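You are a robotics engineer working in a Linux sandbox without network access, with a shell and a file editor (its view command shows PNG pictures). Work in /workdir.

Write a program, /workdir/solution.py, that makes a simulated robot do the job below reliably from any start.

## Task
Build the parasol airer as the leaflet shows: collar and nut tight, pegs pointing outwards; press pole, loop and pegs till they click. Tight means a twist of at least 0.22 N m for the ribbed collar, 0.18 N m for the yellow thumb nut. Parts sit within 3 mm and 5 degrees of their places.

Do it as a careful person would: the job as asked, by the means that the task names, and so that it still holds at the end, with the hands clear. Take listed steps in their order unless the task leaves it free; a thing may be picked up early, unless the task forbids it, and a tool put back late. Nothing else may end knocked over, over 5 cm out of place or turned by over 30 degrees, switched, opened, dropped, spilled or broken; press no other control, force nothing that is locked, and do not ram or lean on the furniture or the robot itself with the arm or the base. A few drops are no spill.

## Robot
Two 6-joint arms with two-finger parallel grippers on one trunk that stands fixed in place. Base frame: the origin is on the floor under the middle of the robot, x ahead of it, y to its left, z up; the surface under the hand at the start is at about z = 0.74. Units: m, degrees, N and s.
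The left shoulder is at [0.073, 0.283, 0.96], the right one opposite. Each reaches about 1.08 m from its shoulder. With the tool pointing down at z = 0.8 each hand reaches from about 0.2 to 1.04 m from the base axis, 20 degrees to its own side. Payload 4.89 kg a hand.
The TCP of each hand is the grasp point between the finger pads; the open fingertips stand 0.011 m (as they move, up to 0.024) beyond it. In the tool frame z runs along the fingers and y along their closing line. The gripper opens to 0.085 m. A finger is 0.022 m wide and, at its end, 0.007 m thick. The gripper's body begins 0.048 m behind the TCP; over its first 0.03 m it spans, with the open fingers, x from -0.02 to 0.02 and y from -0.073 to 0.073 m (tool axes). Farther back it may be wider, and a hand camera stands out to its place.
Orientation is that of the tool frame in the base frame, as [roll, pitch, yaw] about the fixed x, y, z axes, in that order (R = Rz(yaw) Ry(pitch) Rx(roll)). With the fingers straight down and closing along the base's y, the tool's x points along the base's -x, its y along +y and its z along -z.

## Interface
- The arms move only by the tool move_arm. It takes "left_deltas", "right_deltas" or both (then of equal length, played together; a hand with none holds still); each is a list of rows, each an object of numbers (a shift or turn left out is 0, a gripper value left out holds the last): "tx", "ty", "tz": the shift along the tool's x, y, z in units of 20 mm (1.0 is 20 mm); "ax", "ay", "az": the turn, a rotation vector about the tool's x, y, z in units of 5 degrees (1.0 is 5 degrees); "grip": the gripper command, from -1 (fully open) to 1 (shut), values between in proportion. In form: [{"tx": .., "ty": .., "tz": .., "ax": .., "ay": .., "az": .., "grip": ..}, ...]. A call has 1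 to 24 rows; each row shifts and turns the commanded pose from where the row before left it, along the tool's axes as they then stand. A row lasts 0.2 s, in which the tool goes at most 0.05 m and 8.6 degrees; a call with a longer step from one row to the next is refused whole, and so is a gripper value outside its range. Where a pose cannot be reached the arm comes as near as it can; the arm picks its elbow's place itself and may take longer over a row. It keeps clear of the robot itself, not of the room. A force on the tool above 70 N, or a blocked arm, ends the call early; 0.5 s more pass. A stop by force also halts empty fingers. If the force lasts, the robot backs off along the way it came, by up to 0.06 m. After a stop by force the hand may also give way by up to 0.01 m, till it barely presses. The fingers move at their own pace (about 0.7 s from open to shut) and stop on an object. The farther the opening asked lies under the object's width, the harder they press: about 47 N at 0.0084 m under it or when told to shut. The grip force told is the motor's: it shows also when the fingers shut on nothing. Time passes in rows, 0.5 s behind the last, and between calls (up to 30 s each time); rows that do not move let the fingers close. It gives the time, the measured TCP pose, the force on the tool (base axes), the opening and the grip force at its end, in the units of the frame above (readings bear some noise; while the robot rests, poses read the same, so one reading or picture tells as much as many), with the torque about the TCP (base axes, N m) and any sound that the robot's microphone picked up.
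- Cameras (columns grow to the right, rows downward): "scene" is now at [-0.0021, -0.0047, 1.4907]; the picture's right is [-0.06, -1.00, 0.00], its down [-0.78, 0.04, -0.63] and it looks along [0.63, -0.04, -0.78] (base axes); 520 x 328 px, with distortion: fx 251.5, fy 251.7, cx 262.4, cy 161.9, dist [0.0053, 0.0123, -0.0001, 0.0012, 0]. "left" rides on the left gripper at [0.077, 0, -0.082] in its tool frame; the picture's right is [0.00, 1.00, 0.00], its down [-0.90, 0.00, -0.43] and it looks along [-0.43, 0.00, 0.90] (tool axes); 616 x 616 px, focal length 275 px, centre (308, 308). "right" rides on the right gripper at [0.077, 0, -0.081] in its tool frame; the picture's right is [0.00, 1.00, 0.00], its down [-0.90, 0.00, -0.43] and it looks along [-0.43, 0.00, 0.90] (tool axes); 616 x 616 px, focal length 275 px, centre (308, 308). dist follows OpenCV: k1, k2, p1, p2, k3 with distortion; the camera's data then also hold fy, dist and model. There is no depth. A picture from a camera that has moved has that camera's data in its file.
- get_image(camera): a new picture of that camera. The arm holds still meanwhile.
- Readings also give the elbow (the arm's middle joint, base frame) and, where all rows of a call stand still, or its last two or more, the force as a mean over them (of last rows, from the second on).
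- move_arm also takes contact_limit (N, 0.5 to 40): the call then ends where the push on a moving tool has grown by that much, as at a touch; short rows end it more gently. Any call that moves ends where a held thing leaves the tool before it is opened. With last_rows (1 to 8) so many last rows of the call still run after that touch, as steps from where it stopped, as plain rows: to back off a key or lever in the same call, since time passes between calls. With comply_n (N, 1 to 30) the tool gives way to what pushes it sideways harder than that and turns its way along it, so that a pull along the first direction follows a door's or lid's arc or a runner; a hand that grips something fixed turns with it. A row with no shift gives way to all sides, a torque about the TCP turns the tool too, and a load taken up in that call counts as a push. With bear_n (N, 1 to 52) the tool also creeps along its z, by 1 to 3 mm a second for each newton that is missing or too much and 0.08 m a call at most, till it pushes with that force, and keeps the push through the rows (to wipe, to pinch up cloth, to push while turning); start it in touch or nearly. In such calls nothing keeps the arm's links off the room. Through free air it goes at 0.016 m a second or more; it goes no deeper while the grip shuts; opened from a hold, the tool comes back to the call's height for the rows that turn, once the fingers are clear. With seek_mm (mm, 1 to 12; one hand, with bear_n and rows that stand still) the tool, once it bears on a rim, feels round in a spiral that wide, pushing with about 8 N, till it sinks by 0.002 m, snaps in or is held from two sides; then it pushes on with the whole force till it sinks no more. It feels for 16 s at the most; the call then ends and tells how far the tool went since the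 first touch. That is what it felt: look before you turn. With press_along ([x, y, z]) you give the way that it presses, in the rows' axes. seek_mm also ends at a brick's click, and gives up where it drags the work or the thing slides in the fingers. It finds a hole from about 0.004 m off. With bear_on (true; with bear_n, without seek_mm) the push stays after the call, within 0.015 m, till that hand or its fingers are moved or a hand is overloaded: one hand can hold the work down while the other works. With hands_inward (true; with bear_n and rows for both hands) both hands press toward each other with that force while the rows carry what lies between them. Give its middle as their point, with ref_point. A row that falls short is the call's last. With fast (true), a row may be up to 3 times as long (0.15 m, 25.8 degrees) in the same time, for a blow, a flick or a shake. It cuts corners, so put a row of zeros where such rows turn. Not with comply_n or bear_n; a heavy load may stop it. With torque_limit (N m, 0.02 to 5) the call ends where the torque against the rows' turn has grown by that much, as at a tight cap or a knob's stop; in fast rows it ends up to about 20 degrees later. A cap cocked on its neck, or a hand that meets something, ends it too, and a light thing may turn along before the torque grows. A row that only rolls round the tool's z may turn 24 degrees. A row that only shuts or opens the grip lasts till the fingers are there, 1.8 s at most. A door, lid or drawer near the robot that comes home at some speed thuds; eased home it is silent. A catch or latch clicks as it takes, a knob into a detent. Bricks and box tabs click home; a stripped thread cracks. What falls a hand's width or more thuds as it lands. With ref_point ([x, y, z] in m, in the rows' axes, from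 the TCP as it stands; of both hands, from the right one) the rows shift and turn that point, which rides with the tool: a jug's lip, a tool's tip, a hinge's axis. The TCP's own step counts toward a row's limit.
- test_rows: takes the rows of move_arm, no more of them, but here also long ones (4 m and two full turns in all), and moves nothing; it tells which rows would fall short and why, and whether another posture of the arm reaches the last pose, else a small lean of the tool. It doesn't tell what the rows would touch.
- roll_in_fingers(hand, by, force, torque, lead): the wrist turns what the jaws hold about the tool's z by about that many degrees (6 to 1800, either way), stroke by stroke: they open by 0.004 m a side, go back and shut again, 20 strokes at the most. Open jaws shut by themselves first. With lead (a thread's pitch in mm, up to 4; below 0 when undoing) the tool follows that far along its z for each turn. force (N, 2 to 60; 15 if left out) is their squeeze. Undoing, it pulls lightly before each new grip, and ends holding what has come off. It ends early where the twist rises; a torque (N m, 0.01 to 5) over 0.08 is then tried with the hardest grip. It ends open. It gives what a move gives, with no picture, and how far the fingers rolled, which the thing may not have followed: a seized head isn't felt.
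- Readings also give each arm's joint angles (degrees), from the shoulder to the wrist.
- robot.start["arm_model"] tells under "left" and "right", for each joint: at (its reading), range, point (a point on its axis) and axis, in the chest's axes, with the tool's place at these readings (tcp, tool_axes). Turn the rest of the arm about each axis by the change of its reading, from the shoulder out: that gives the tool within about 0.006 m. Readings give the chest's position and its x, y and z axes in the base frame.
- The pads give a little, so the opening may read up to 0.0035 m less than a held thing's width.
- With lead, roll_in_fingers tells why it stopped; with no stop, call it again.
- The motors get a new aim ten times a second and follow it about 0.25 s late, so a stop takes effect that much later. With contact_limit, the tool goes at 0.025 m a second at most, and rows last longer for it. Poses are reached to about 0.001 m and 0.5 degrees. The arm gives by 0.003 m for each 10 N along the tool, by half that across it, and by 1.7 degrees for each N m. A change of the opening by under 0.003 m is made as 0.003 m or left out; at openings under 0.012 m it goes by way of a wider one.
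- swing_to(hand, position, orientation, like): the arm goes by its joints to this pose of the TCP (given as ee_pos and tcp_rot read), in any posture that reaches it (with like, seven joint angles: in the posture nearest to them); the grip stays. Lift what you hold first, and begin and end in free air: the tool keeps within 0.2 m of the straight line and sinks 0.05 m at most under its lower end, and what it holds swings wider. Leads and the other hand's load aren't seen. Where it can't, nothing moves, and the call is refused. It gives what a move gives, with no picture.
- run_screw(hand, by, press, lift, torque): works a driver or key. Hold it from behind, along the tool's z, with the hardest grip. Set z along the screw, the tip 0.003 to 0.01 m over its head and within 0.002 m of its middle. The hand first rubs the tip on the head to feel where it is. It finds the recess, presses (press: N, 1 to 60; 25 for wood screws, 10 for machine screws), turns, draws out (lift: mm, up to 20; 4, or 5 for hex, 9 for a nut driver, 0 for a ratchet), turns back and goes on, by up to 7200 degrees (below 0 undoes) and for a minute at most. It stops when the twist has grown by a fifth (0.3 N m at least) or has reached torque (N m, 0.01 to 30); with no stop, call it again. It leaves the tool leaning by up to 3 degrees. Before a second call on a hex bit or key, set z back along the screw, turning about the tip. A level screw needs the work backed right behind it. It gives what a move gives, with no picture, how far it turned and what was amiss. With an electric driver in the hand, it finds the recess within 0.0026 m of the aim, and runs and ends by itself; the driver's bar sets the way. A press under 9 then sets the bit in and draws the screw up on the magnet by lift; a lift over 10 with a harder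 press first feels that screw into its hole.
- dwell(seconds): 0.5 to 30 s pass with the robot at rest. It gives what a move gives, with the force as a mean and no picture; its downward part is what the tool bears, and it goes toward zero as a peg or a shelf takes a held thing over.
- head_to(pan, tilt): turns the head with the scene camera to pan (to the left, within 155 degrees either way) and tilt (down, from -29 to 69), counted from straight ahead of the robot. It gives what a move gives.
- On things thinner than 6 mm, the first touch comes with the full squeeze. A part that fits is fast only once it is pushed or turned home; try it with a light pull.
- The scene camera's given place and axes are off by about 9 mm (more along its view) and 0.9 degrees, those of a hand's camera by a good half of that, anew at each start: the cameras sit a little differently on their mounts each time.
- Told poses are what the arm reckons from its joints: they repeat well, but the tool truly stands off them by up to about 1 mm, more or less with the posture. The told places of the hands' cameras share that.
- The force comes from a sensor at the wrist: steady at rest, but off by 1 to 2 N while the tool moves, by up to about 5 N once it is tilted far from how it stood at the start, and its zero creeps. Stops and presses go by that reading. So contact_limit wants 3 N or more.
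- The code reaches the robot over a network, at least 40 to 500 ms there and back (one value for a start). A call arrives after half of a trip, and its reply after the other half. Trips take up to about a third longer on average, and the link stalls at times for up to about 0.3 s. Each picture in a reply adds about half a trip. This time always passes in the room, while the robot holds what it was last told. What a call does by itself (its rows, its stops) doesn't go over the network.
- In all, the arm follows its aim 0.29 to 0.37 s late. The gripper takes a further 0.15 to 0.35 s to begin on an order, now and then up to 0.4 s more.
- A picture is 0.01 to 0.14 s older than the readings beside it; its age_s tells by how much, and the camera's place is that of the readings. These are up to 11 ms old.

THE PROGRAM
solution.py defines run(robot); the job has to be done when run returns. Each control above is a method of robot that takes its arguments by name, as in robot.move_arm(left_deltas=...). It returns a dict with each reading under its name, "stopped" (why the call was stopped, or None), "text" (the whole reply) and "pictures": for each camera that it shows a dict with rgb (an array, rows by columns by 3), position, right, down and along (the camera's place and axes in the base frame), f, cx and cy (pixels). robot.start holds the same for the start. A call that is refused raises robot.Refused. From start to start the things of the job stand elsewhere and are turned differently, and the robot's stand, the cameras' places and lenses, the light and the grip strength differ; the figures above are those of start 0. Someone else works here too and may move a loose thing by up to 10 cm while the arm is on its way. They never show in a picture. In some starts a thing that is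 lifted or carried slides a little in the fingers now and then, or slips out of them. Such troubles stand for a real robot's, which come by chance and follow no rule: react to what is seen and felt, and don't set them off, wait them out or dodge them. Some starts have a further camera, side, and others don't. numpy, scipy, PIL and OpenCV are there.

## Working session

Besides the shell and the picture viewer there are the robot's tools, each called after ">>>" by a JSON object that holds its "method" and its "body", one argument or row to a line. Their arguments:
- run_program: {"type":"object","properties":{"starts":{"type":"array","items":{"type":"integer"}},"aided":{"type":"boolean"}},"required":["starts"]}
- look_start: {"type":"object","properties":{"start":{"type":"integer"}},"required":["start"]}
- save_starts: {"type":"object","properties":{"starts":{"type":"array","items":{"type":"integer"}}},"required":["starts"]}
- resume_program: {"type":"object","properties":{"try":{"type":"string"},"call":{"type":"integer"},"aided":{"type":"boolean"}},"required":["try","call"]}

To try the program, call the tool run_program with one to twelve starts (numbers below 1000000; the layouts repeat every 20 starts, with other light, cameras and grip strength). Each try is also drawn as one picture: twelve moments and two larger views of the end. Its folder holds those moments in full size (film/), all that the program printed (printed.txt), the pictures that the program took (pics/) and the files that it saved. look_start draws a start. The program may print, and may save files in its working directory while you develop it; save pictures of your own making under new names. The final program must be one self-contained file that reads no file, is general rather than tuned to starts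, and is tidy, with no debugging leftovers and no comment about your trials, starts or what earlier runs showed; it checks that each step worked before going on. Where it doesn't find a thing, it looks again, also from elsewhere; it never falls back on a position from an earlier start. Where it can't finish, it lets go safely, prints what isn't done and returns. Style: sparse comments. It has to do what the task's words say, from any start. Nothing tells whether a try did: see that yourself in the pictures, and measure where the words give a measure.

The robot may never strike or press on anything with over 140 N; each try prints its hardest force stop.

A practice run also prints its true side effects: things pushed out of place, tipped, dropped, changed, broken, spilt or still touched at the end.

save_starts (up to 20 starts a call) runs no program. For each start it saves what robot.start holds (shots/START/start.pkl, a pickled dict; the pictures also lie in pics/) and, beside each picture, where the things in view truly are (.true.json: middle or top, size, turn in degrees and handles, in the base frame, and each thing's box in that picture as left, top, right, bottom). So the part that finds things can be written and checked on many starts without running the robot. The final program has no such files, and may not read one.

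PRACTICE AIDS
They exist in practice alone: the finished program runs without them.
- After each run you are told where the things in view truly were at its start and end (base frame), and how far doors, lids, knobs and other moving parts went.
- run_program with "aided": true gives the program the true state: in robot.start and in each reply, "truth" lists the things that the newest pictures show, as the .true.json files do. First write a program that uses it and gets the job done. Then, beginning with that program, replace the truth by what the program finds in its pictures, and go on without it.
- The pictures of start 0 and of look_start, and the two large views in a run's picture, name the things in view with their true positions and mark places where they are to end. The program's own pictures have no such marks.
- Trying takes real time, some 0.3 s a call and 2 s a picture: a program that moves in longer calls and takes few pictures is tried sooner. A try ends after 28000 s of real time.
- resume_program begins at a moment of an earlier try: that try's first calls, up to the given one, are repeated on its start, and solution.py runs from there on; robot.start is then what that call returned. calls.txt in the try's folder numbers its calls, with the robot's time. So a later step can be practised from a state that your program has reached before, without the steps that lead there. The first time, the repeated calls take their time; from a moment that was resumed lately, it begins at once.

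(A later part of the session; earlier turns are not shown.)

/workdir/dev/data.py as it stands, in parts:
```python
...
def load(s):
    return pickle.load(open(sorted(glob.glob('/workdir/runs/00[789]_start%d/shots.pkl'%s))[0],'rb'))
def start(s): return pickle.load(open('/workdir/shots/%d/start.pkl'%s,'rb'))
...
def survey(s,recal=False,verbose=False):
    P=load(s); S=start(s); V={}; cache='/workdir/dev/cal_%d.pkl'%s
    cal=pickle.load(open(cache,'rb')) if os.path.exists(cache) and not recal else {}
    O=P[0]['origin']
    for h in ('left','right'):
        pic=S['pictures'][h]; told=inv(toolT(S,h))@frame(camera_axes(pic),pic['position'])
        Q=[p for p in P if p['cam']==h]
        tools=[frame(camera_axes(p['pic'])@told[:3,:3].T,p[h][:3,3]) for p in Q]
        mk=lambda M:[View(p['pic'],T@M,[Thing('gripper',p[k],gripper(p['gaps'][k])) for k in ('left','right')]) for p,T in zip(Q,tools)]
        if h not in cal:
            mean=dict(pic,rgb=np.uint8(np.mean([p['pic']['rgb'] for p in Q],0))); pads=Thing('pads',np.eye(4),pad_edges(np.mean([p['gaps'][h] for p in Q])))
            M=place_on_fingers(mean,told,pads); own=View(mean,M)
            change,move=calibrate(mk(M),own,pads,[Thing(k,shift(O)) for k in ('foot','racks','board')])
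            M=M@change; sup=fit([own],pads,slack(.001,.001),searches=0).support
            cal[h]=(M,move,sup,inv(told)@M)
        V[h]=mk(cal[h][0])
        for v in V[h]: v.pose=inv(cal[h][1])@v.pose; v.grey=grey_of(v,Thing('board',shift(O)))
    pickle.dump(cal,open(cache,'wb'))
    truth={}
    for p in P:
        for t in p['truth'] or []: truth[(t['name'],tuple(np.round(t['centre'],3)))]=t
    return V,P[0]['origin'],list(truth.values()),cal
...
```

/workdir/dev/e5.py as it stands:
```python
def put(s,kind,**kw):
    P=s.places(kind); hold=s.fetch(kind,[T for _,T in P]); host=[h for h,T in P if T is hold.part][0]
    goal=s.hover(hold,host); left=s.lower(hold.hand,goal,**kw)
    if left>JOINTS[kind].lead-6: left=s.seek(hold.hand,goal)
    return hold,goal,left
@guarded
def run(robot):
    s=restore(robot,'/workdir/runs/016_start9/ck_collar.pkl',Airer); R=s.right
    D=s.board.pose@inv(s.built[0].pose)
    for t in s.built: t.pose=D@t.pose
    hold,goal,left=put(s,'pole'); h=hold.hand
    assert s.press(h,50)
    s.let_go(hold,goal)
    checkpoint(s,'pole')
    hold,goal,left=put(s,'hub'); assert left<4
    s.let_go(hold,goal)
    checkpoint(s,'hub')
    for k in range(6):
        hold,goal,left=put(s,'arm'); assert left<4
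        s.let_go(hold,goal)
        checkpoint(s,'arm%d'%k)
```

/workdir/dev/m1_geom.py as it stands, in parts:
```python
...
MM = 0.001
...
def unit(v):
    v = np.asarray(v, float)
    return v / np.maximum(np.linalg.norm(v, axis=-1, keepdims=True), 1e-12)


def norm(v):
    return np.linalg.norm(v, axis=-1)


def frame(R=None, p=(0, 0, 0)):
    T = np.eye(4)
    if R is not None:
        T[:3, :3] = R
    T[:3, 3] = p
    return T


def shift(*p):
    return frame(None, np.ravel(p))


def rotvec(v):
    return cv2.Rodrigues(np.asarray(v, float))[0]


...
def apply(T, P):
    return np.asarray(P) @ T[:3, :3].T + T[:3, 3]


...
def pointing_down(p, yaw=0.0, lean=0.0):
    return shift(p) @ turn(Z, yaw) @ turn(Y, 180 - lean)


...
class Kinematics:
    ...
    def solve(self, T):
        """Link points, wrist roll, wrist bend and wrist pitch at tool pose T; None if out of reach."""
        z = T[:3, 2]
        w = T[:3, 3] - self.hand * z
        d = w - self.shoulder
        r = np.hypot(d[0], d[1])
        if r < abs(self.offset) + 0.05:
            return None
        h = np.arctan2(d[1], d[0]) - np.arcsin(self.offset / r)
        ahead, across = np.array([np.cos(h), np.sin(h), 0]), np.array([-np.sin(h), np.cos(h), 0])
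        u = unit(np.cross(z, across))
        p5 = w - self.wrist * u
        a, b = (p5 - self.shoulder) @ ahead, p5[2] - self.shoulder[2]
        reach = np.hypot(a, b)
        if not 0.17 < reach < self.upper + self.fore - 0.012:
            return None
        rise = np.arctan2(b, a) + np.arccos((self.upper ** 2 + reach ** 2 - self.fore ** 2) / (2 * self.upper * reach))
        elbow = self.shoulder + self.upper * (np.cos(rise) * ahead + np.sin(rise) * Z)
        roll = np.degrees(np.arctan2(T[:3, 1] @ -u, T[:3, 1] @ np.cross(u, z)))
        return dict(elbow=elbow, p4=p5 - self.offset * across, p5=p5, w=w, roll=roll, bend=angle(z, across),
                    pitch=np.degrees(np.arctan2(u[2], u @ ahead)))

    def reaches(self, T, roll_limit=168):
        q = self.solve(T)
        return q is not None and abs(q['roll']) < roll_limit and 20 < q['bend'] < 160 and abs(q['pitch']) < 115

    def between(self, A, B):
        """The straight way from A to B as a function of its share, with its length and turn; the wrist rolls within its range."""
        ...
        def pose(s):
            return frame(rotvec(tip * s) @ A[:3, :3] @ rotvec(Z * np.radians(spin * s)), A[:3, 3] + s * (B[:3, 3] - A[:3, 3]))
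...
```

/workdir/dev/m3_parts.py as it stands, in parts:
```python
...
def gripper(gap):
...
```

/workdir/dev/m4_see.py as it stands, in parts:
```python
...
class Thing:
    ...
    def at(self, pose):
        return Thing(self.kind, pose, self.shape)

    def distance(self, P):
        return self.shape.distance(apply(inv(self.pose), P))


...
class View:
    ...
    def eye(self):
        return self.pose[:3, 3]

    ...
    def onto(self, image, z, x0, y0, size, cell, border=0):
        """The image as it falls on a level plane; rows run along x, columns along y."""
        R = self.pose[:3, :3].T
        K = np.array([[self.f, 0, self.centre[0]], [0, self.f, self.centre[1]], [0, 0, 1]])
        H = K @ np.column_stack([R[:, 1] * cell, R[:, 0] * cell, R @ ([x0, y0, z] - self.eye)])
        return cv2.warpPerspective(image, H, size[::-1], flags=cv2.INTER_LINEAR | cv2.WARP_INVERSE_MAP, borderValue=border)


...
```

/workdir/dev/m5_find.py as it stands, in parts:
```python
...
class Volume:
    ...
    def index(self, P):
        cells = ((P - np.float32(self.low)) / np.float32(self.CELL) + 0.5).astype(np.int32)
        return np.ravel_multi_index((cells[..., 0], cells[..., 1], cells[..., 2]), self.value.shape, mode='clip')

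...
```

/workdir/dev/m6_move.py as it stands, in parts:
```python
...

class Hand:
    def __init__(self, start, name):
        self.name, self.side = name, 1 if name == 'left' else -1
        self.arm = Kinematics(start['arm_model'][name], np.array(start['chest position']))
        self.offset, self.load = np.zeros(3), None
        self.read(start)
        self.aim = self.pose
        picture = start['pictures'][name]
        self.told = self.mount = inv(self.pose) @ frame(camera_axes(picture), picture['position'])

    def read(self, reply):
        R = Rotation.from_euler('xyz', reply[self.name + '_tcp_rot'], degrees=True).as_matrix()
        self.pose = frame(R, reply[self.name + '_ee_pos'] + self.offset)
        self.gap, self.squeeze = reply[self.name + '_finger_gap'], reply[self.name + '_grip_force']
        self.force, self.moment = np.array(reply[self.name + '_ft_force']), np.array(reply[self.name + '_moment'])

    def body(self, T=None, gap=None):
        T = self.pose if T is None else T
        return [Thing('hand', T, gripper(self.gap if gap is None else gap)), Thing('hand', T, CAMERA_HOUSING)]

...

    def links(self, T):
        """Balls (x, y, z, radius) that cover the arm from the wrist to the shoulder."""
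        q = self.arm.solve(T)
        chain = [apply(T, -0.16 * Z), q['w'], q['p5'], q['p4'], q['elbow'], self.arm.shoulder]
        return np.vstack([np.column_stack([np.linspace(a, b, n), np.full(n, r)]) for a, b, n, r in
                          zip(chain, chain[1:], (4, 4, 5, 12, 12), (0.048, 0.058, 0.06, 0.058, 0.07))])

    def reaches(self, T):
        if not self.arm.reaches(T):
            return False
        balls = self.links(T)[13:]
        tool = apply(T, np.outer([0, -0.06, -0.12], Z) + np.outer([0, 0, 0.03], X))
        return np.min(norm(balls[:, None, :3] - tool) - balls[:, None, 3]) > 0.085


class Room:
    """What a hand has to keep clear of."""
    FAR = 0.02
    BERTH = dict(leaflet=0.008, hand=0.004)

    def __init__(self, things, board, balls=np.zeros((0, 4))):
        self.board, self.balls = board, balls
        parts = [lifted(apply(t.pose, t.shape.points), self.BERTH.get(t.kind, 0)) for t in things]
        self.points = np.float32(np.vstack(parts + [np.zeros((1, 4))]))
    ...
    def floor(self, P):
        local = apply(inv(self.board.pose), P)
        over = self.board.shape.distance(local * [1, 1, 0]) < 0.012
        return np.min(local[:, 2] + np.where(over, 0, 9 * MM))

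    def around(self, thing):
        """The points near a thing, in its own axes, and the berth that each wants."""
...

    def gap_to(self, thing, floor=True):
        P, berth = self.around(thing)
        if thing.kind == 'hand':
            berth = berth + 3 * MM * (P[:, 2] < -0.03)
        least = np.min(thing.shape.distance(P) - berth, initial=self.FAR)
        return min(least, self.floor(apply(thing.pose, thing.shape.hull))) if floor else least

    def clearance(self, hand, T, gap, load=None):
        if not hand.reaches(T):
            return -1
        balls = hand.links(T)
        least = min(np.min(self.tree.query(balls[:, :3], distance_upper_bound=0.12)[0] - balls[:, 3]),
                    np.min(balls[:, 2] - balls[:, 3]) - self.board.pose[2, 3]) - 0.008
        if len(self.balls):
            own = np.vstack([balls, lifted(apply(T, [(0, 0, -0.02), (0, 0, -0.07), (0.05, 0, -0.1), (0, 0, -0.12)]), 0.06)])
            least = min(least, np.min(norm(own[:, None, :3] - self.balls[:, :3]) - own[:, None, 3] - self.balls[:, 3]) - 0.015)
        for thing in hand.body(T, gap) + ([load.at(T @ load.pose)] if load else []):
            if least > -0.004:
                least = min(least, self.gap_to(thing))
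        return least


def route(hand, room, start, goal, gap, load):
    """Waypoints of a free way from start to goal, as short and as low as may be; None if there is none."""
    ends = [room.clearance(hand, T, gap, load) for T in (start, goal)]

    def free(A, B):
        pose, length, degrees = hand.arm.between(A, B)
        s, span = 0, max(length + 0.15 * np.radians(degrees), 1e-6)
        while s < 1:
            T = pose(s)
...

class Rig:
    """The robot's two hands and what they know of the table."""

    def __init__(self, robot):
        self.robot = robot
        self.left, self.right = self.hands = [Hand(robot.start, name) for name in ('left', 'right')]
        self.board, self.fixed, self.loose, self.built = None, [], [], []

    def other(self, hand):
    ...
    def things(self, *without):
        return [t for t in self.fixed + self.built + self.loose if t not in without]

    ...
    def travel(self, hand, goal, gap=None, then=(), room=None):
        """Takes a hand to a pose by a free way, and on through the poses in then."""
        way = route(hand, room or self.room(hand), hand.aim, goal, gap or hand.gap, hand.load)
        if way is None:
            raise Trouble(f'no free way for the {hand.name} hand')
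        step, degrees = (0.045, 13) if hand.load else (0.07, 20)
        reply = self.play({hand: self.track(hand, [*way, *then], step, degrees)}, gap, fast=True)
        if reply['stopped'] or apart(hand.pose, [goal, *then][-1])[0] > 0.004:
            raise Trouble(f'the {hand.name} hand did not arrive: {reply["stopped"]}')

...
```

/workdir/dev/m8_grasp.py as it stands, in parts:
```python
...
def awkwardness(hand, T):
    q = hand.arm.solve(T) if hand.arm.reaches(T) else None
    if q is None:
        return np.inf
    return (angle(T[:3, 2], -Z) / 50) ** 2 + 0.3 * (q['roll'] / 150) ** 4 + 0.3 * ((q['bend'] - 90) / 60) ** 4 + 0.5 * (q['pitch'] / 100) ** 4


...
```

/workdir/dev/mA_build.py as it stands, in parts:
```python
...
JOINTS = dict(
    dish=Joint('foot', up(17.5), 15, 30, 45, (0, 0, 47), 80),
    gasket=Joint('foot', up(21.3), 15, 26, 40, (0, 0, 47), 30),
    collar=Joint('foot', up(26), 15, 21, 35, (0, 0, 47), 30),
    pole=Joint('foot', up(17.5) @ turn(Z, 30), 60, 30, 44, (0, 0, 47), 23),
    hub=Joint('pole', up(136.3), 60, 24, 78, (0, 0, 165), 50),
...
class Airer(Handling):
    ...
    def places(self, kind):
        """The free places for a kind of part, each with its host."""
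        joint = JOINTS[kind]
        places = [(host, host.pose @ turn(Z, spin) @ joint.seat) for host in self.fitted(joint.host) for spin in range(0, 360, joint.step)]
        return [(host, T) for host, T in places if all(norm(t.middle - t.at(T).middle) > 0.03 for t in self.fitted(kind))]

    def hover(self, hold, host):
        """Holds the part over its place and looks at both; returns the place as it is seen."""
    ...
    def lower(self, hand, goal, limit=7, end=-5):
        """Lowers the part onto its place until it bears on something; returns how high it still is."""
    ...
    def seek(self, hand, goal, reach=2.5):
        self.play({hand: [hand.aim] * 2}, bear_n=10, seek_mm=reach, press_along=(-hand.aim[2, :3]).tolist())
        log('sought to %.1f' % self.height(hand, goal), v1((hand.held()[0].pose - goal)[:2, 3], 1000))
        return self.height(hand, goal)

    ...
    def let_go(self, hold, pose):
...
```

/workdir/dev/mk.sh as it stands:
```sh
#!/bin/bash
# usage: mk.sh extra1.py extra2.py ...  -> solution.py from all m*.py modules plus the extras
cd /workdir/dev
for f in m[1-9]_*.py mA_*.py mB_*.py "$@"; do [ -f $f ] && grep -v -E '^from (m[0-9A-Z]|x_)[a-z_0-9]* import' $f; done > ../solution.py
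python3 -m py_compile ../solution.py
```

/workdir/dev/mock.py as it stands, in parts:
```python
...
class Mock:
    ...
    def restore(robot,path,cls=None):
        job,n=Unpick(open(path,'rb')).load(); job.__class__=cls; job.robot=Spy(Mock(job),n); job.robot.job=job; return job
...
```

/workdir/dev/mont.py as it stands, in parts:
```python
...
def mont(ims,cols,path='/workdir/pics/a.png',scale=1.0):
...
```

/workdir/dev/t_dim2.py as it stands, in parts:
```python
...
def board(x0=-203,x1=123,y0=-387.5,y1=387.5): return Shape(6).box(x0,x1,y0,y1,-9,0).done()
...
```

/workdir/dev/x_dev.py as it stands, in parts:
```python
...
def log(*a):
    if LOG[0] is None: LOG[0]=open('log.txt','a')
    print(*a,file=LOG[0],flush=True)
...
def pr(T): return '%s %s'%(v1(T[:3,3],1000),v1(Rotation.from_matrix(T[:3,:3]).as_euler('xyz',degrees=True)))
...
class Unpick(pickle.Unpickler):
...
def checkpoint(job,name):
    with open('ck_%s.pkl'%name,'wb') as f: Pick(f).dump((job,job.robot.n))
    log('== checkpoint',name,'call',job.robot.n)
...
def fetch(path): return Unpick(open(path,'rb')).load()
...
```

View /workdir/pics/a.png

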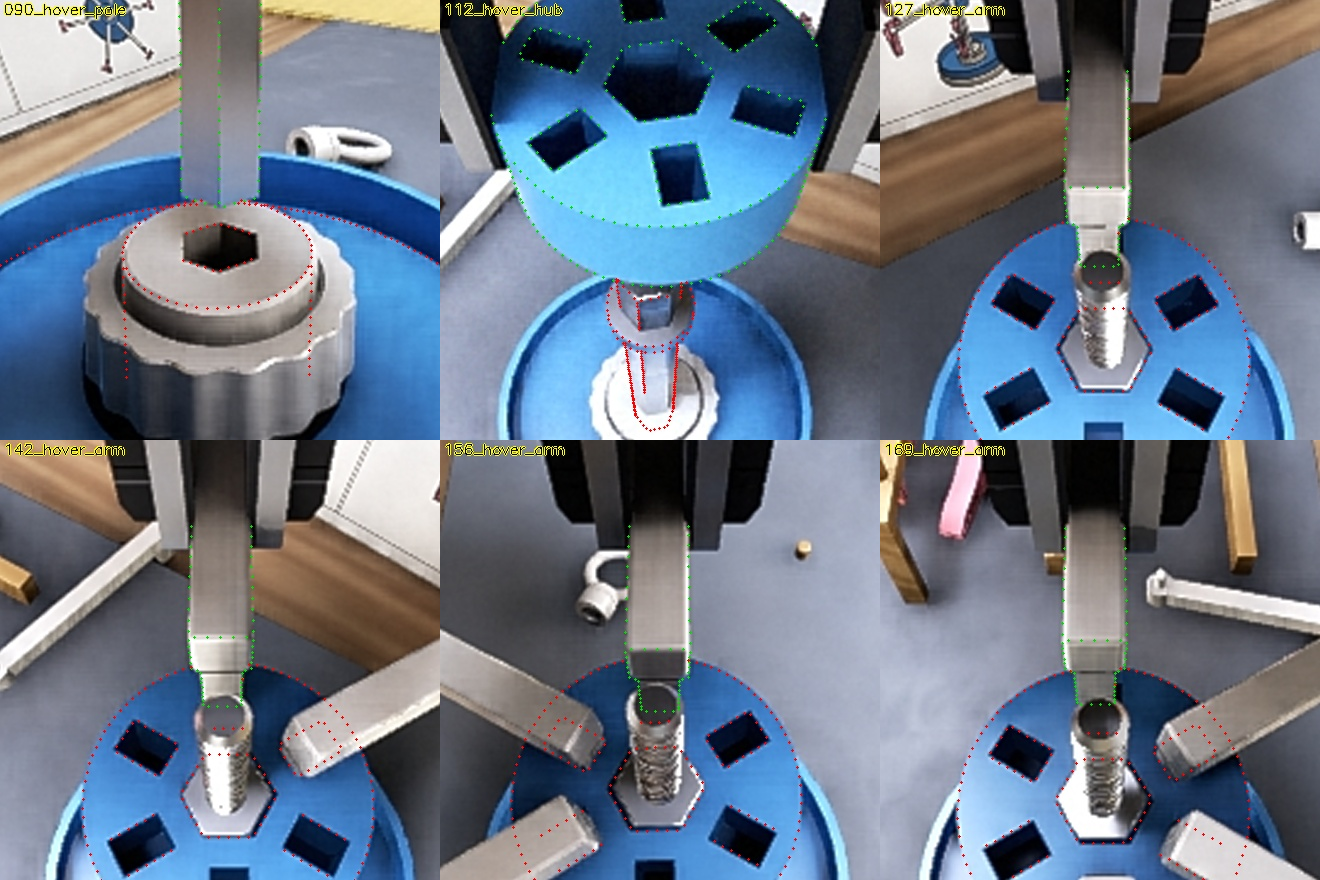

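```bash
cd /workdir; ls runs/017_start9 | head -80; grep == runs/017_start9/log.txt; tail -30 runs/017_start9/log.txt | cut -c1-250
```

```text
calls.txt
ck_arm0.pkl
ck_arm1.pkl
ck_arm2.pkl
ck_arm3.pkl
ck_hub.pkl
ck_pole.pkl
film
film.png
log.txt
o_085_pre_pole.jpg
o_090_hover_pole.jpg
o_104_after_pole.jpg
o_107_pre_hub.jpg
o_112_hover_hub.jpg
o_119_after_hub.jpg
o_122_pre_arm.jpg
o_127_hover_arm.jpg
o_135_after_arm.jpg
o_137_pre_arm.jpg
o_142_hover_arm.jpg
o_148_after_arm.jpg
o_150_pre_arm.jpg
o_156_hover_arm.jpg
o_162_after_arm.jpg
o_164_pre_arm.jpg
o_169_hover_arm.jpg
o_175_after_arm.jpg
pics
printed.txt
solution.py
== checkpoint pole call 104
== checkpoint hub call 119
== checkpoint arm0 call 135
== checkpoint arm1 call 148
== checkpoint arm2 call 162
== checkpoint arm3 call 175
#171 t406 n13 contact_limit=7 L p(-1.0 48.5 200.3) e(-0.6 -0.0 5.5) 0.6 F(-0 0 2) M(-0.08 -0.02 0.02) g9.9/36 row 13 (left hand): TOUCH
#172 t408 swing_to position=[0.58 0.06 0.95] orientation=[-179.6    0.2  -89.6] L p(-1.0 48.4 200.4) e(-0.6 -0.1 5.6) 0.6 F(0 0 1) M(-0.03 0.02 0.03) g9.9/37 
lowered to 0.8
#173 t409 n1  L p(-1.0 48.5 200.4) e(0.0 0.1 0.0) 0.1 F(0 0 1) M(0.00 -0.02 0.03) g20.0/0 
#174 t411 n5  L p(-1.2 48.5 250.3) e(0.1 0.2 -0.1) 0.0 F(0 0 0) M(-0.01 0.00 0.00) g20.0/0 
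after arm (0.1 20.0 176.2) (0.4 -0.1 90.7) 0.65
== checkpoint arm3 call 175
plan arm (133.1 119.7 9.6) (1.7 4.6 164.5) right 0.70 o26 (110.1 126.8 33.9) (178.3 -4.6 -15.5) | right 0.58 o20 (-36.3 22.1 202.4) (-180.0 0.0 -30.0)
#176 t415 n8  L p(-100.5 419.5 270.0) e(-0.7 -0.5 0.0) 0.5 F(0 -1 1) M(0.12 0.01 0.01) g20.0/0 
no route [np.float64(0.02), np.float64(0.008790912598371507)] (485.3 -410.7 1018.6) (-180.0 0.0 -180.0) (692.1 138.6 832.4) (178.3 -4.6 -15.5)
Traceback (most recent call last):
  File "solution.py", line 1676, in run
    try: f(robot)
         ~^^^^^^^
  File "solution.py", line 1698, in run
    hold,goal,left=put(s,'arm'); assert left<4
                   ~~~^^^^^^^^^
  File "solution.py", line 1681, in put
    P=s.places(kind); hold=s.fetch(kind,[T for _,T in P]); host=[h for h,T in P if T is hold.part][0]
                           ~~~~~~~^^^^^^^^^^^^^^^^^^^^^^^
  File "solution.py", line 1475, in fetch
    self.pick(holds[0], thing)
    ~~~~~~~~~^^^^^^^^^^^^^^^^^
  File "solution.py", line 1434, in pick
    self.travel(hand, hold.tool @ shift(0, 0, -BACK_OFF), hold.opening)
    ~~~~~~~~~~~^^^^^^^^^^^^^^^^^^^^^^^^^^^^^^^^^^^^^^^^^^^^^^^^^^^^^^^^
  File "solution.py", line 1138, in travel
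    raise Trouble(f'no free way for the {hand.name} hand')
<run_path>.Trouble: no free way for the right hand
```

View /workdir/runs/017_start9/film.png

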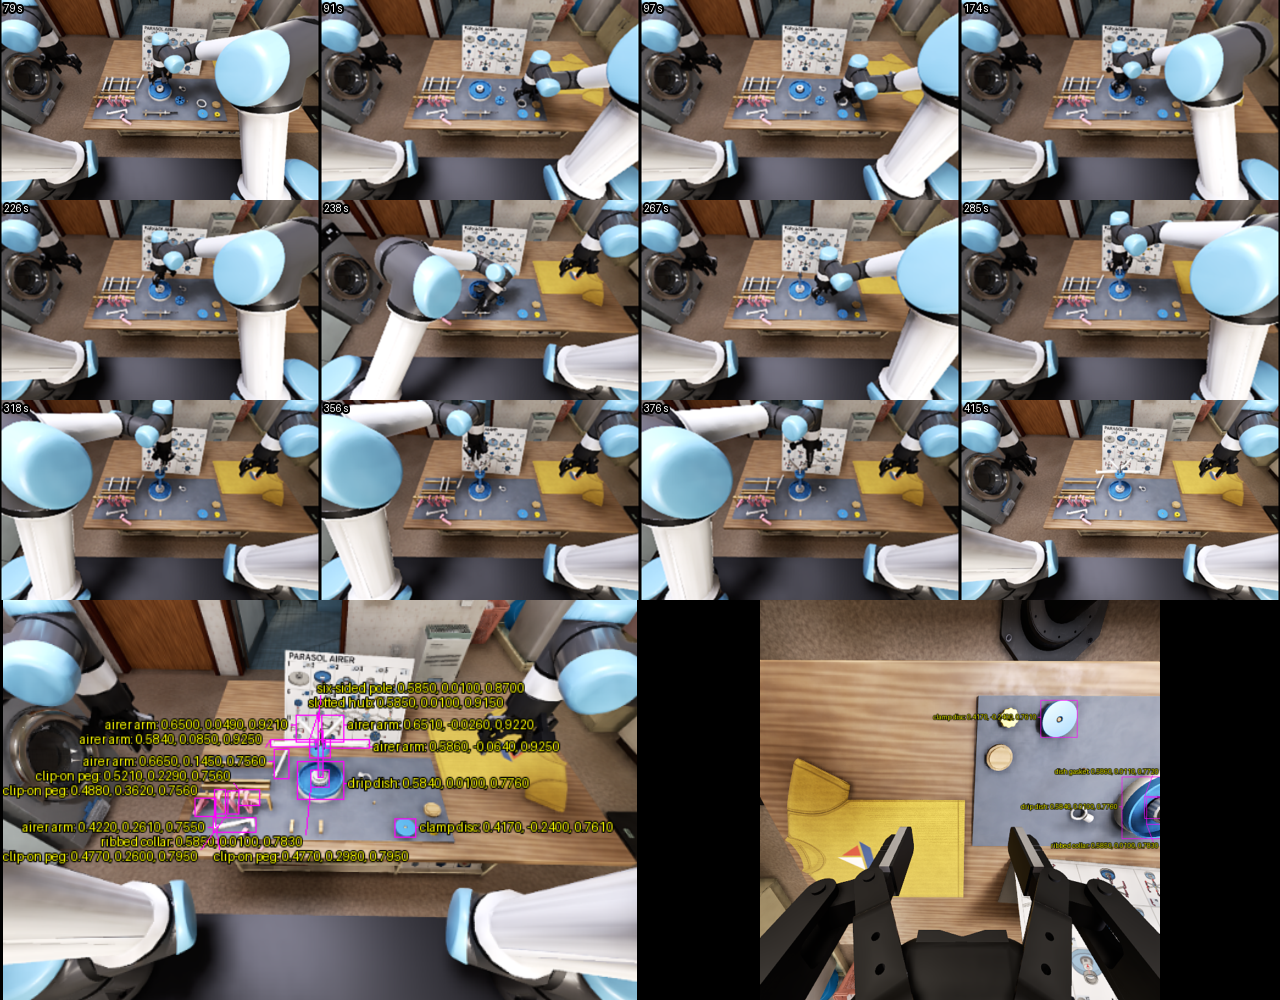

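```bash
cd /workdir/dev; cat mont.py; cat e4.py; cat > /tmp/ov.py <<'E'
import sys; sys.path.insert(0,'/workdir/dev')
from data import *
from PIL import Image
ims=[]
for s in range(1,17):
    V,O,truth,cal=survey(s)
    v=V['left'][0]
    im=v.onto(v.rgb,O[2]+.005,O[0]-.25,O[1]+.04,(420,400),.001)[::-1,::-1].copy()
    cv2.putText(im,str(s),(5,20),0,.7,(255,255,0),2)
    ims.append(im)
mont(ims[:8],4,out='/workdir/pics/a.png') if 'out' in mont.__code__.co_varnames else mont(ims[:8],4)
import shutil; shutil.copy('/workdir/pics/a.png','/workdir/pics/b.png')
mont(ims[8:],4)
E
python3 /tmp/ov.py
```

```text
from PIL import Image
import numpy as np
def mont(ims,cols,path='/workdir/pics/a.png',scale=1.0):
    ims=[Image.fromarray(i) if isinstance(i,np.ndarray) else i for i in ims]
    w=int(max(i.size[0] for i in ims)*scale);h=int(max(i.size[1] for i in ims)*scale)
    rows=(len(ims)+cols-1)//cols
    W=Image.new('RGB',(w*cols,h*rows))
    for k,i in enumerate(ims):
        W.paste(i.resize((int(i.size[0]*scale),int(i.size[1]*scale)),Image.BICUBIC),((k%cols)*w,(k//cols)*h))
    W.save(path)
def run(robot):
    job=fresh(robot,Survey)
    views=job.survey()
    print('origin',job.board.pose[:3,3],heading(job.board.pose[:,0]),job.left.offset*1000)
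    for t in job.loose: print(t.kind,rel(job,t.pose),'%.2f'%t.merit)
    checkpoint(job,'survey')
    keep('views',[views[h] for h in job.hands])
```

View /workdir/pics/b.png

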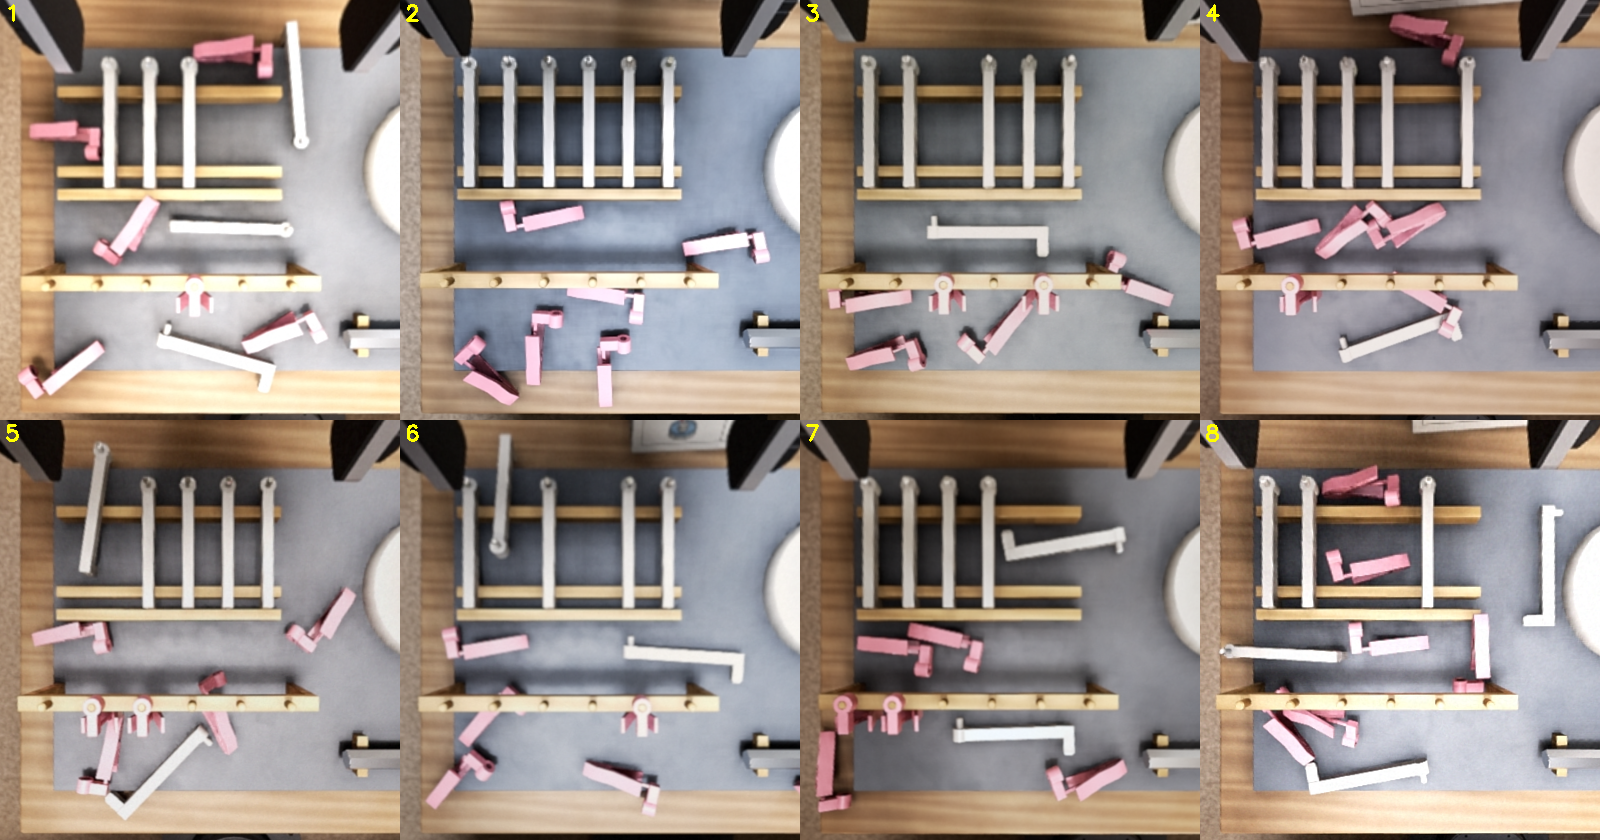

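View /workdir/pics/a.png

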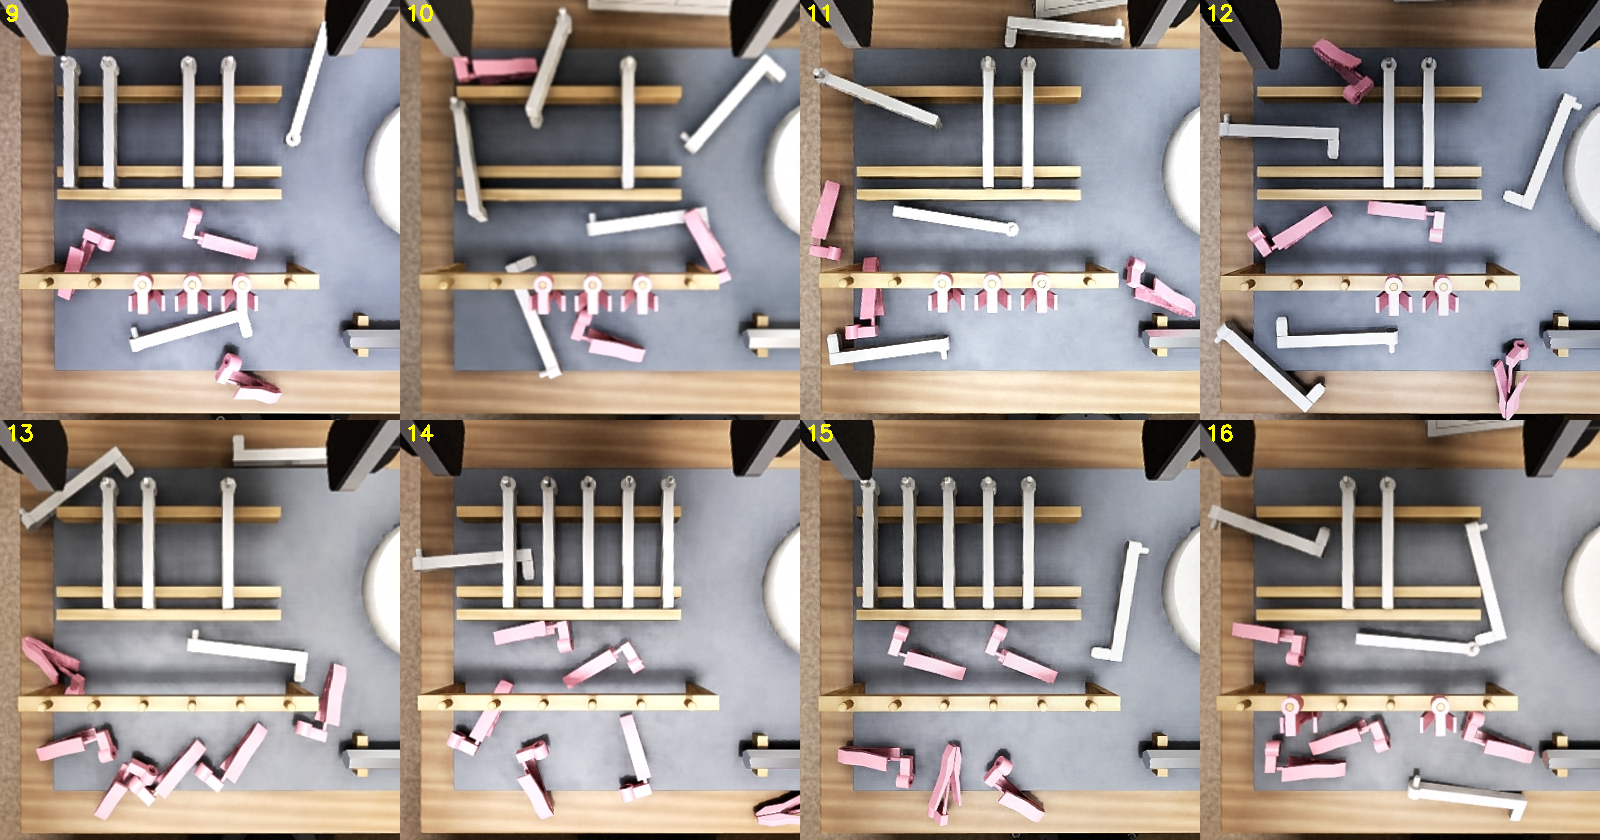

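```bash
cd /workdir/dev
./mk.sh x_dev.py e5.py; cat > /tmp/p.py <<'E'
import sys; sys.path.insert(0,'/workdir/dev')
from mock import *
import cProfile,pstats
job,n=Unpick(open('/workdir/runs/017_start9/ck_arm3.pkl','rb')).load()
room=job.room(job.right); print(len(room.points),[(t.kind,len(t.shape.points),len(t.shape.planes)) for t in job.things()])
print(len(gripper(.026).planes), gripper(.026).planes.shape)
T=job.board.pose@shift(.11,.127,.084)@frame(Rotation.from_euler('xyz',[178.3,-4.6,-15.5],degrees=True).as_matrix())
T2=job.board.pose@pointing_down((-.06,.25,.03))
def f():
    for k in range(200): room.clearance(job.right,T,.026); room.clearance(job.right,T2,.026)
cProfile.run('f()','/tmp/prof'); pstats.Stats('/tmp/prof').sort_stats('cumtime').print_stats(12)
E
python3 /tmp/p.py | grep -v '^$' | cut -c1-900; python3 -c "import numpy,scipy,cv2,sys;print(numpy.__version__,scipy.__version__,cv2.__version__,sys.version)"; nproc; free -m
```

```text
78875 [('racks', 10259, 21), ('leaflet', 8752, 2), ('foot', 11329, 2), ('dish', 6284, 36), ('gasket', 1216, 12), ('collar', 2056, 12), ('pole', 2064, 3), ('hub', 2754, 1), ('arm', 2115, 4), ('arm', 2115, 4), ('arm', 2115, 4), ('arm', 2115, 4), ('peg', 2029, 7), ('peg', 2029, 7), ('peg', 2029, 7), ('peg', 2029, 7), ('peg', 2029, 7), ('peg', 2029, 7), ('arm', 2115, 4), ('arm', 2115, 4), ('disc', 1776, 1), ('nut', 1210, 1), ('loop', 2141, 17)]
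11 (11, 14, 4)
Thu Dec 31 01:29:21 2026    /tmp/prof
         454404 function calls in 0.380 seconds
   Ordered by: cumulative time
   List reduced from 93 to 12 due to restriction <12>
   ncalls  tottime  percall  cumtime  percall filename:lineno(function)
        1    0.000    0.000    0.380    0.380 {built-in method builtins.exec}
        1    0.000    0.000    0.380    0.380 <string>:1(<module>)
        1    0.000    0.000    0.380    0.380 /tmp/p.py:9(f)
      400    0.040    0.000    0.379    0.001 solution.py:1007(clearance)
      800    0.012    0.000    0.228    0.000 solution.py:960(links)
      400    0.004    0.000    0.190    0.000 solution.py:967(reaches)
     1200    0.040    0.000    0.186    0.000 solution.py:108(solve)
      400    0.001    0.000    0.064    0.000 solution.py:130(reaches)
2.3.5 1.16.1 4.12.0 3.13.15 (main, Aug  5 2026, 12:25:43) [GCC 15.3.0]
2
               total        used        free      shared  buff/cache   available
Mem:            3984         394        3293          13         516        3589
Swap:              0           0           0
```

```bash
cd /workdir/dev; python3 - <<'E'
import re
s=open('m6_move.py').read()
a=s.index('def route('); b=s.index('class Rig:')
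s=s[:a]+'''class Route:
    """Finds free ways for a hand at an opening, with what it holds."""

    def __init__(self, hand, room, gap, load):
        self.hand, self.room, self.gap, self.load = hand, room, gap, load
        self.ends, self.known, self.berth = [], {}, 0.008
        self.random = np.random.default_rng(0)

    def gaps(self, T):
        return np.array([self.room.clearance(self.hand, T, self.gap),
                         self.room.gap_to(self.load.at(T @ self.load.pose)) if self.load else Room.FAR])

    def free(self, A, B):
        """Whether the straight way is free; near its ends a way may be as tight as they are."""
        key = A.tobytes(), B.tobytes(), self.berth
        if key not in self.known:
            pose, length, degrees = self.hand.arm.between(A, B)
            s, span, free = 0, max(length + 0.15 * np.radians(degrees), 1e-6), True
            while free and s < 1:
                T = pose(s)
                need = np.min([np.maximum(at, -0.004) - 0.001 + 15 * self.berth * norm(T[:3, 3] - E[:3, 3]) for E, at in self.ends], 0)
                gaps = self.gaps(T)
                free, s = np.all(gaps >= np.minimum(need, self.berth)), s + max(gaps.min(), 0.004) / span
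            self.known[key] = free
        return self.known[key]

    def raised(self, T, z, back=0.0):
        T = T @ shift(0, 0, -back)
        return shift(0, 0, max(0, z - T[2, 3])) @ T

    def way_out(self, T):
        """Poses from T on, the last of them with open air above it."""
        sky, paths = self.room.board.pose[2, 3] + 0.3, [[T]]
        if self.free(T, self.raised(T, sky)):
            return [T]
        for _ in range(260):
            path = paths[int(len(paths) * self.random.random() ** 0.4)]
            A, size = path[-1], self.random.choice([0.006, 0.015, 0.03])
            step = size * (self.random.normal(size=3) * [1, 1, 0.5] + 0.5 * Z - self.random.random() * A[:3, 2])
            B = shift(step) @ A @ frame(rotvec(self.random.normal(size=3) * size * self.random.choice([0, 5])))
            if self.free(A, B):
                paths.append(path + [B])
                if self.free(B, self.raised(B, sky)):
                    return paths[-1]
        return None

    def way_over(self, start, goal):
        ways = [[]]
        for z, back in itertools.product(min(start[2, 3], goal[2, 3]) + np.arange(0.03, 0.46, 0.035), (0, 0.05)):
            a, b = self.raised(start, z, back), self.raised(goal, z, back)
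            ways += [[a], [b], [a, b], [a, pointing_down((a[:3, 3] + b[:3, 3]) / 2), b]]
            for _ in range(3):
                middle = self.hand.arm.between(a, b)[0](self.random.uniform(0.2, 0.8))
                ways.append([a, shift(self.random.uniform([-0.2, -0.2, 0], [0.08, 0.2, 0.05])) @ middle, b])
        for way in sorted(([start, *way, goal] for way in ways),
                          key=lambda w: sum(norm(b[:3, 3] - a[:3, 3]) + 0.02 for a, b in zip(w, w[1:]))):
            if all(self.free(a, b) for a, b in zip(way, way[1:])):
                return way
        return None

    def leads_out(self, T):
        self.ends, self.berth = [(T, self.gaps(T))], 0.004
        return self.way_out(T) is not None

    def find(self, start, goal):
        """Waypoints from start to goal, or None."""
        self.ends = [(T, self.gaps(T)) for T in (start, goal)]
        if self.free(start, goal):
            return [goal]
        for self.berth in (0.008, 0.004, 0.004):
            out = self.way_out(start)
            back = out and self.way_out(goal)
            over = back and self.way_over(out[-1], back[-1])
            if over:
                way, k = out[:-1] + over + back[-2::-1], 0
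                while k < len(way) - 2:
                    far = next(j for j in range(len(way) - 1, k, -1) if self.free(way[k], way[j]) or j == k + 1)
                    way, k = way[:k + 1] + way[far:], k + 1
                return way[1:]
        log('no route', [e[1] for e in self.ends], pr(start), pr(goal))
        return None


'''+s[b:]
s=s.replace("way = route(hand, room or self.room(hand), hand.aim, goal, gap or hand.gap, hand.load)","way = Route(hand, room or self.room(hand), gap or hand.gap, hand.load).find(hand.aim, goal)")
s=s.replace('''    def clearance(self, hand, T, gap, load=None):
        if not hand.reaches(T):
            return -1
        balls = hand.links(T)
''','''    def clearance(self, hand, T, gap):
        balls = hand.links(T)
        if balls is None:
            return -1
''').replace("for thing in hand.body(T, gap) + ([load.at(T @ load.pose)] if load else []):","for thing in hand.body(T, gap):")
a=s.index('    def links(self, T):'); b=s.index('class Room:')
s=s[:a]+'''    def links(self, T):
        """Balls (x, y, z, radius) that cover the arm from the wrist to the shoulder; None where the arm cannot go."""
        q = self.arm.posture(T)
        if q is None:
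            return None
        balls = self.CHAIN @ [apply(T, -0.16 * Z), q['w'], q['p5'], q['p4'], q['elbow'], self.arm.shoulder]
        tool = apply(T, [(0, 0, 0), (0, 0, -0.06), (0.03, 0, -0.12)])
        if np.min(norm(balls[13:, None] - tool) - self.RADII[13:, None]) < 0.085:
            return None
        return np.column_stack([balls, self.RADII])


'''+s[b:]
s=s.replace('''class Hand:
''','''class Hand:
    CHAIN = np.vstack([np.linspace(*np.eye(6)[k:k + 2], n) for k, n in enumerate((4, 4, 5, 12, 12))])
    RADII = np.repeat((0.048, 0.058, 0.06, 0.058, 0.07), (4, 4, 5, 12, 12))

''')
s=s.replace('''    def gap_to(self, thing, floor=True):
        P, berth = self.around(thing)
        if thing.kind == 'hand':
            berth = berth + 3 * MM * (P[:, 2] < -0.03)
        least = np.min(thing.shape.distance(P) - berth, initial=self.FAR)
        return min(least, self.floor(apply(thing.pose, thing.shape.hull))) if floor else least
''','''    def gap_to(self, thing):
        least = min(self.FAR, self.floor(apply(thing.pose, thing.shape.hull)))
        if np.all(self.tree.query(apply(thing.pose, thing.shape.centres), distance_upper_bound=0.3)[0] > thing.shape.radii + 0.035):
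            return least
        P, berth = self.around(thing)
        if thing.kind == 'hand':
            berth = berth + 3 * MM * (P[:, 2] < -0.03)
        return np.min(thing.shape.distance(P) - berth, initial=least)
''')
open('m6_move.py','w').write(s)
s=open('m1_geom.py').read()
s=s.replace('''    def reaches(self, T, roll_limit=168):
        q = self.solve(T)
        return q is not None and abs(q['roll']) < roll_limit and 20 < q['bend'] < 160 and abs(q['pitch']) < 115
''','''    def posture(self, T):
        """As solve, but None also near the ends of the wrist's ranges."""
        q = self.solve(T)
        return q if q and abs(q['roll']) < 168 and 20 < q['bend'] < 160 and abs(q['pitch']) < 115 else None
''')
s=s.replace('''def frame(R=None''','''def cross(a, b):
    return np.array([a[1] * b[2] - a[2] * b[1], a[2] * b[0] - a[0] * b[2], a[0] * b[1] - a[1] * b[0]])


def frame(R=None''')
s=s.replace("u = unit(np.cross(z, across))","u = unit(cross(z, across))").replace("T[:3, 1] @ np.cross(u, z)","T[:3, 1] @ cross(u, z)")
s=s.replace("return np.linalg.norm(v, axis=-1)\n","return np.sqrt(np.square(v).sum(-1))\n").replace("return v / np.maximum(np.linalg.norm(v, axis=-1, keepdims=True), 1e-12)","return v / np.maximum(norm(v), 1e-12)[..., None]")
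open('m1_geom.py','w').write(s)
s=open('m8_grasp.py').read()
s=s.replace("q = hand.arm.solve(T) if hand.arm.reaches(T) else None","q = hand.arm.posture(T)")
open('m8_grasp.py','w').write(s)
E
grep -n "reaches\|route(" m*.py
cat > e5.py <<'E'
def put(s,kind,**kw):
    P=s.places(kind); hold=s.fetch(kind,[T for _,T in P]); host=[h for h,T in P if T is hold.part][0]
    goal=s.hover(hold,host); left=s.lower(hold.hand,goal,**kw)
    if left>JOINTS[kind].lead-6: left=s.seek(hold.hand,goal)
    return hold,goal,left
@guarded
def run(robot):
    s=restore(robot,'/workdir/runs/017_start9/ck_arm3.pkl',Airer); R=s.right
    for k in range(4,6):
        t=time.time()
        hold,goal,left=put(s,'arm'); assert left<4
        s.let_go(hold,goal); log('cpu',time.time()-t)
        checkpoint(s,'arm%d'%k)
E
./mk.sh x_dev.py e5.py; python3 mock.py; cat /tmp/log.txt | cut -c1-200
```

```text
EXC Trouble('no way to take the arm')
mock ok 7s
plan arm (133.1 119.7 9.6) (1.7 4.6 164.5) right 0.70 o26 (110.1 126.8 33.9) (178.3 -4.6 -15.5) | right 0.58 o20 (-36.3 22.1 202.4) (-180.0 0.0 -30.0)
#176 t2 n8  L p(-99.7 420.2 269.9) e(0.1 0.2 -0.1) 0.0 F(0 0 0) M(0.00 0.00 0.00) g20.0/30 heard: snap
#177 t7 n20  R p(108.3 129.3 83.4) e(1.6 0.0 -0.4) 0.2 F(0 0 0) M(0.00 0.00 0.00) g26.0/30 heard: snap
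pre arm (0.0 0.0 0.0) (0.0 0.0 0.0) 0.60 0.80 200
#179 t9 n7  R p(112.0 126.8 33.6) e(1.8 0.0 -0.4) 0.2 F(0 0 0) M(0.00 0.00 0.00) g26.0/30 heard: snap
#180 t10 n1  R p(112.0 126.8 33.6) e(1.8 0.0 -0.4) 0.2 F(0 0 0) M(0.00 0.00 0.00) g10.0/30 heard: snap
#181 t12 n5  R p(111.9 126.8 63.6) e(1.7 0.0 -0.4) 0.2 F(0 0 0) M(0.00 0.00 0.00) g10.0/30 heard: snap
#182 t18 n24  R p(49.4 109.1 237.6) e(1.1 0.1 -0.6) 0.2 F(0 0 0) M(0.00 0.00 0.00) g10.0/30 heard: snap
#183 t23 n21  R p(-35.4 22.4 229.5) e(0.9 0.3 -0.9) 0.2 F(0 0 0) M(0.00 0.00 0.00) g10.0/30 heard: snap
held arm (-0.0 -0.0 0.0) (0.0 0.0 0.0) 0.60 200
goal (0.0 -0.0 -0.0) (0.0 0.0 0.0) 0.60 200
#185 t24 n3  R p(-35.4 22.4 224.5) e(1.0 0.3 -0.9) 0.2 F(0 0 0) M(0.00 0.00 0.00) g10.0/30 heard: snap
#186 t27 n13 contact_limit=7 R p(-35.3 22.4 198.5) e(1.1 0.3 1.1) 0.2 F(0 0 0) M(0.00 0.00 0.00) g10.0/30 heard: snap
#187 t27 swing_to position=[0.55 0.03 0.95] orientation=[-179.9    -0.14  -30.08] R p(-35.3 22.4 198.5) e(1.1 0.3 1.1) 0.2 F(0 0 0) M(0.00 0.00 0.00) g10.0/30 
lowered to -3.8
#188 t28 n1  R p(-35.3 22.4 198.5) e(0.0 0.0 0.0) 0.0 F(0 0 0) M(0.00 0.00 0.00) g20.0/30 heard: snap
#189 t30 n5  R p(-35.4 22.4 248.5) e(0.0 -0.0 0.0) 0.0 F(0 0 0) M(0.00 0.00 0.00) g20.0/30 heard: snap
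after arm (-17.3 11.1 176.1) (-0.0 -0.0 150.0) 0.60
cpu 2.4382824897766113
Traceback (most recent call last):
  File "solution.py", line 1722, in run
    try: f(robot)
         ~^^^^^^^
  File "solution.py", line 1736, in run
    hold,goal,left=put(s,'arm'); assert left<4
                   ~~~^^^^^^^^^
  File "solution.py", line 1727, in put
    P=s.places(kind); hold=s.fetch(kind,[T for _,T in P]); host=[h for h,T in P if T is hold.part][0]
                           ~~~~~~~^^^^^^^^^^^^^^^^^^^^^^^
  File "solution.py", line 1519, in fetch
    thing, holds = self.plan([t for t in self.loose if t.kind == kind], goals)
                   ~~~~~~~~~^^^^^^^^^^^^^^^^^^^^^^^^^^^^^^^^^^^^^^^^^^^^^^^^^^
  File "solution.py", line 1450, in plan
    raise Trouble(f'no way to take the {kind}')
sol.Trouble: no way to take the arm
```

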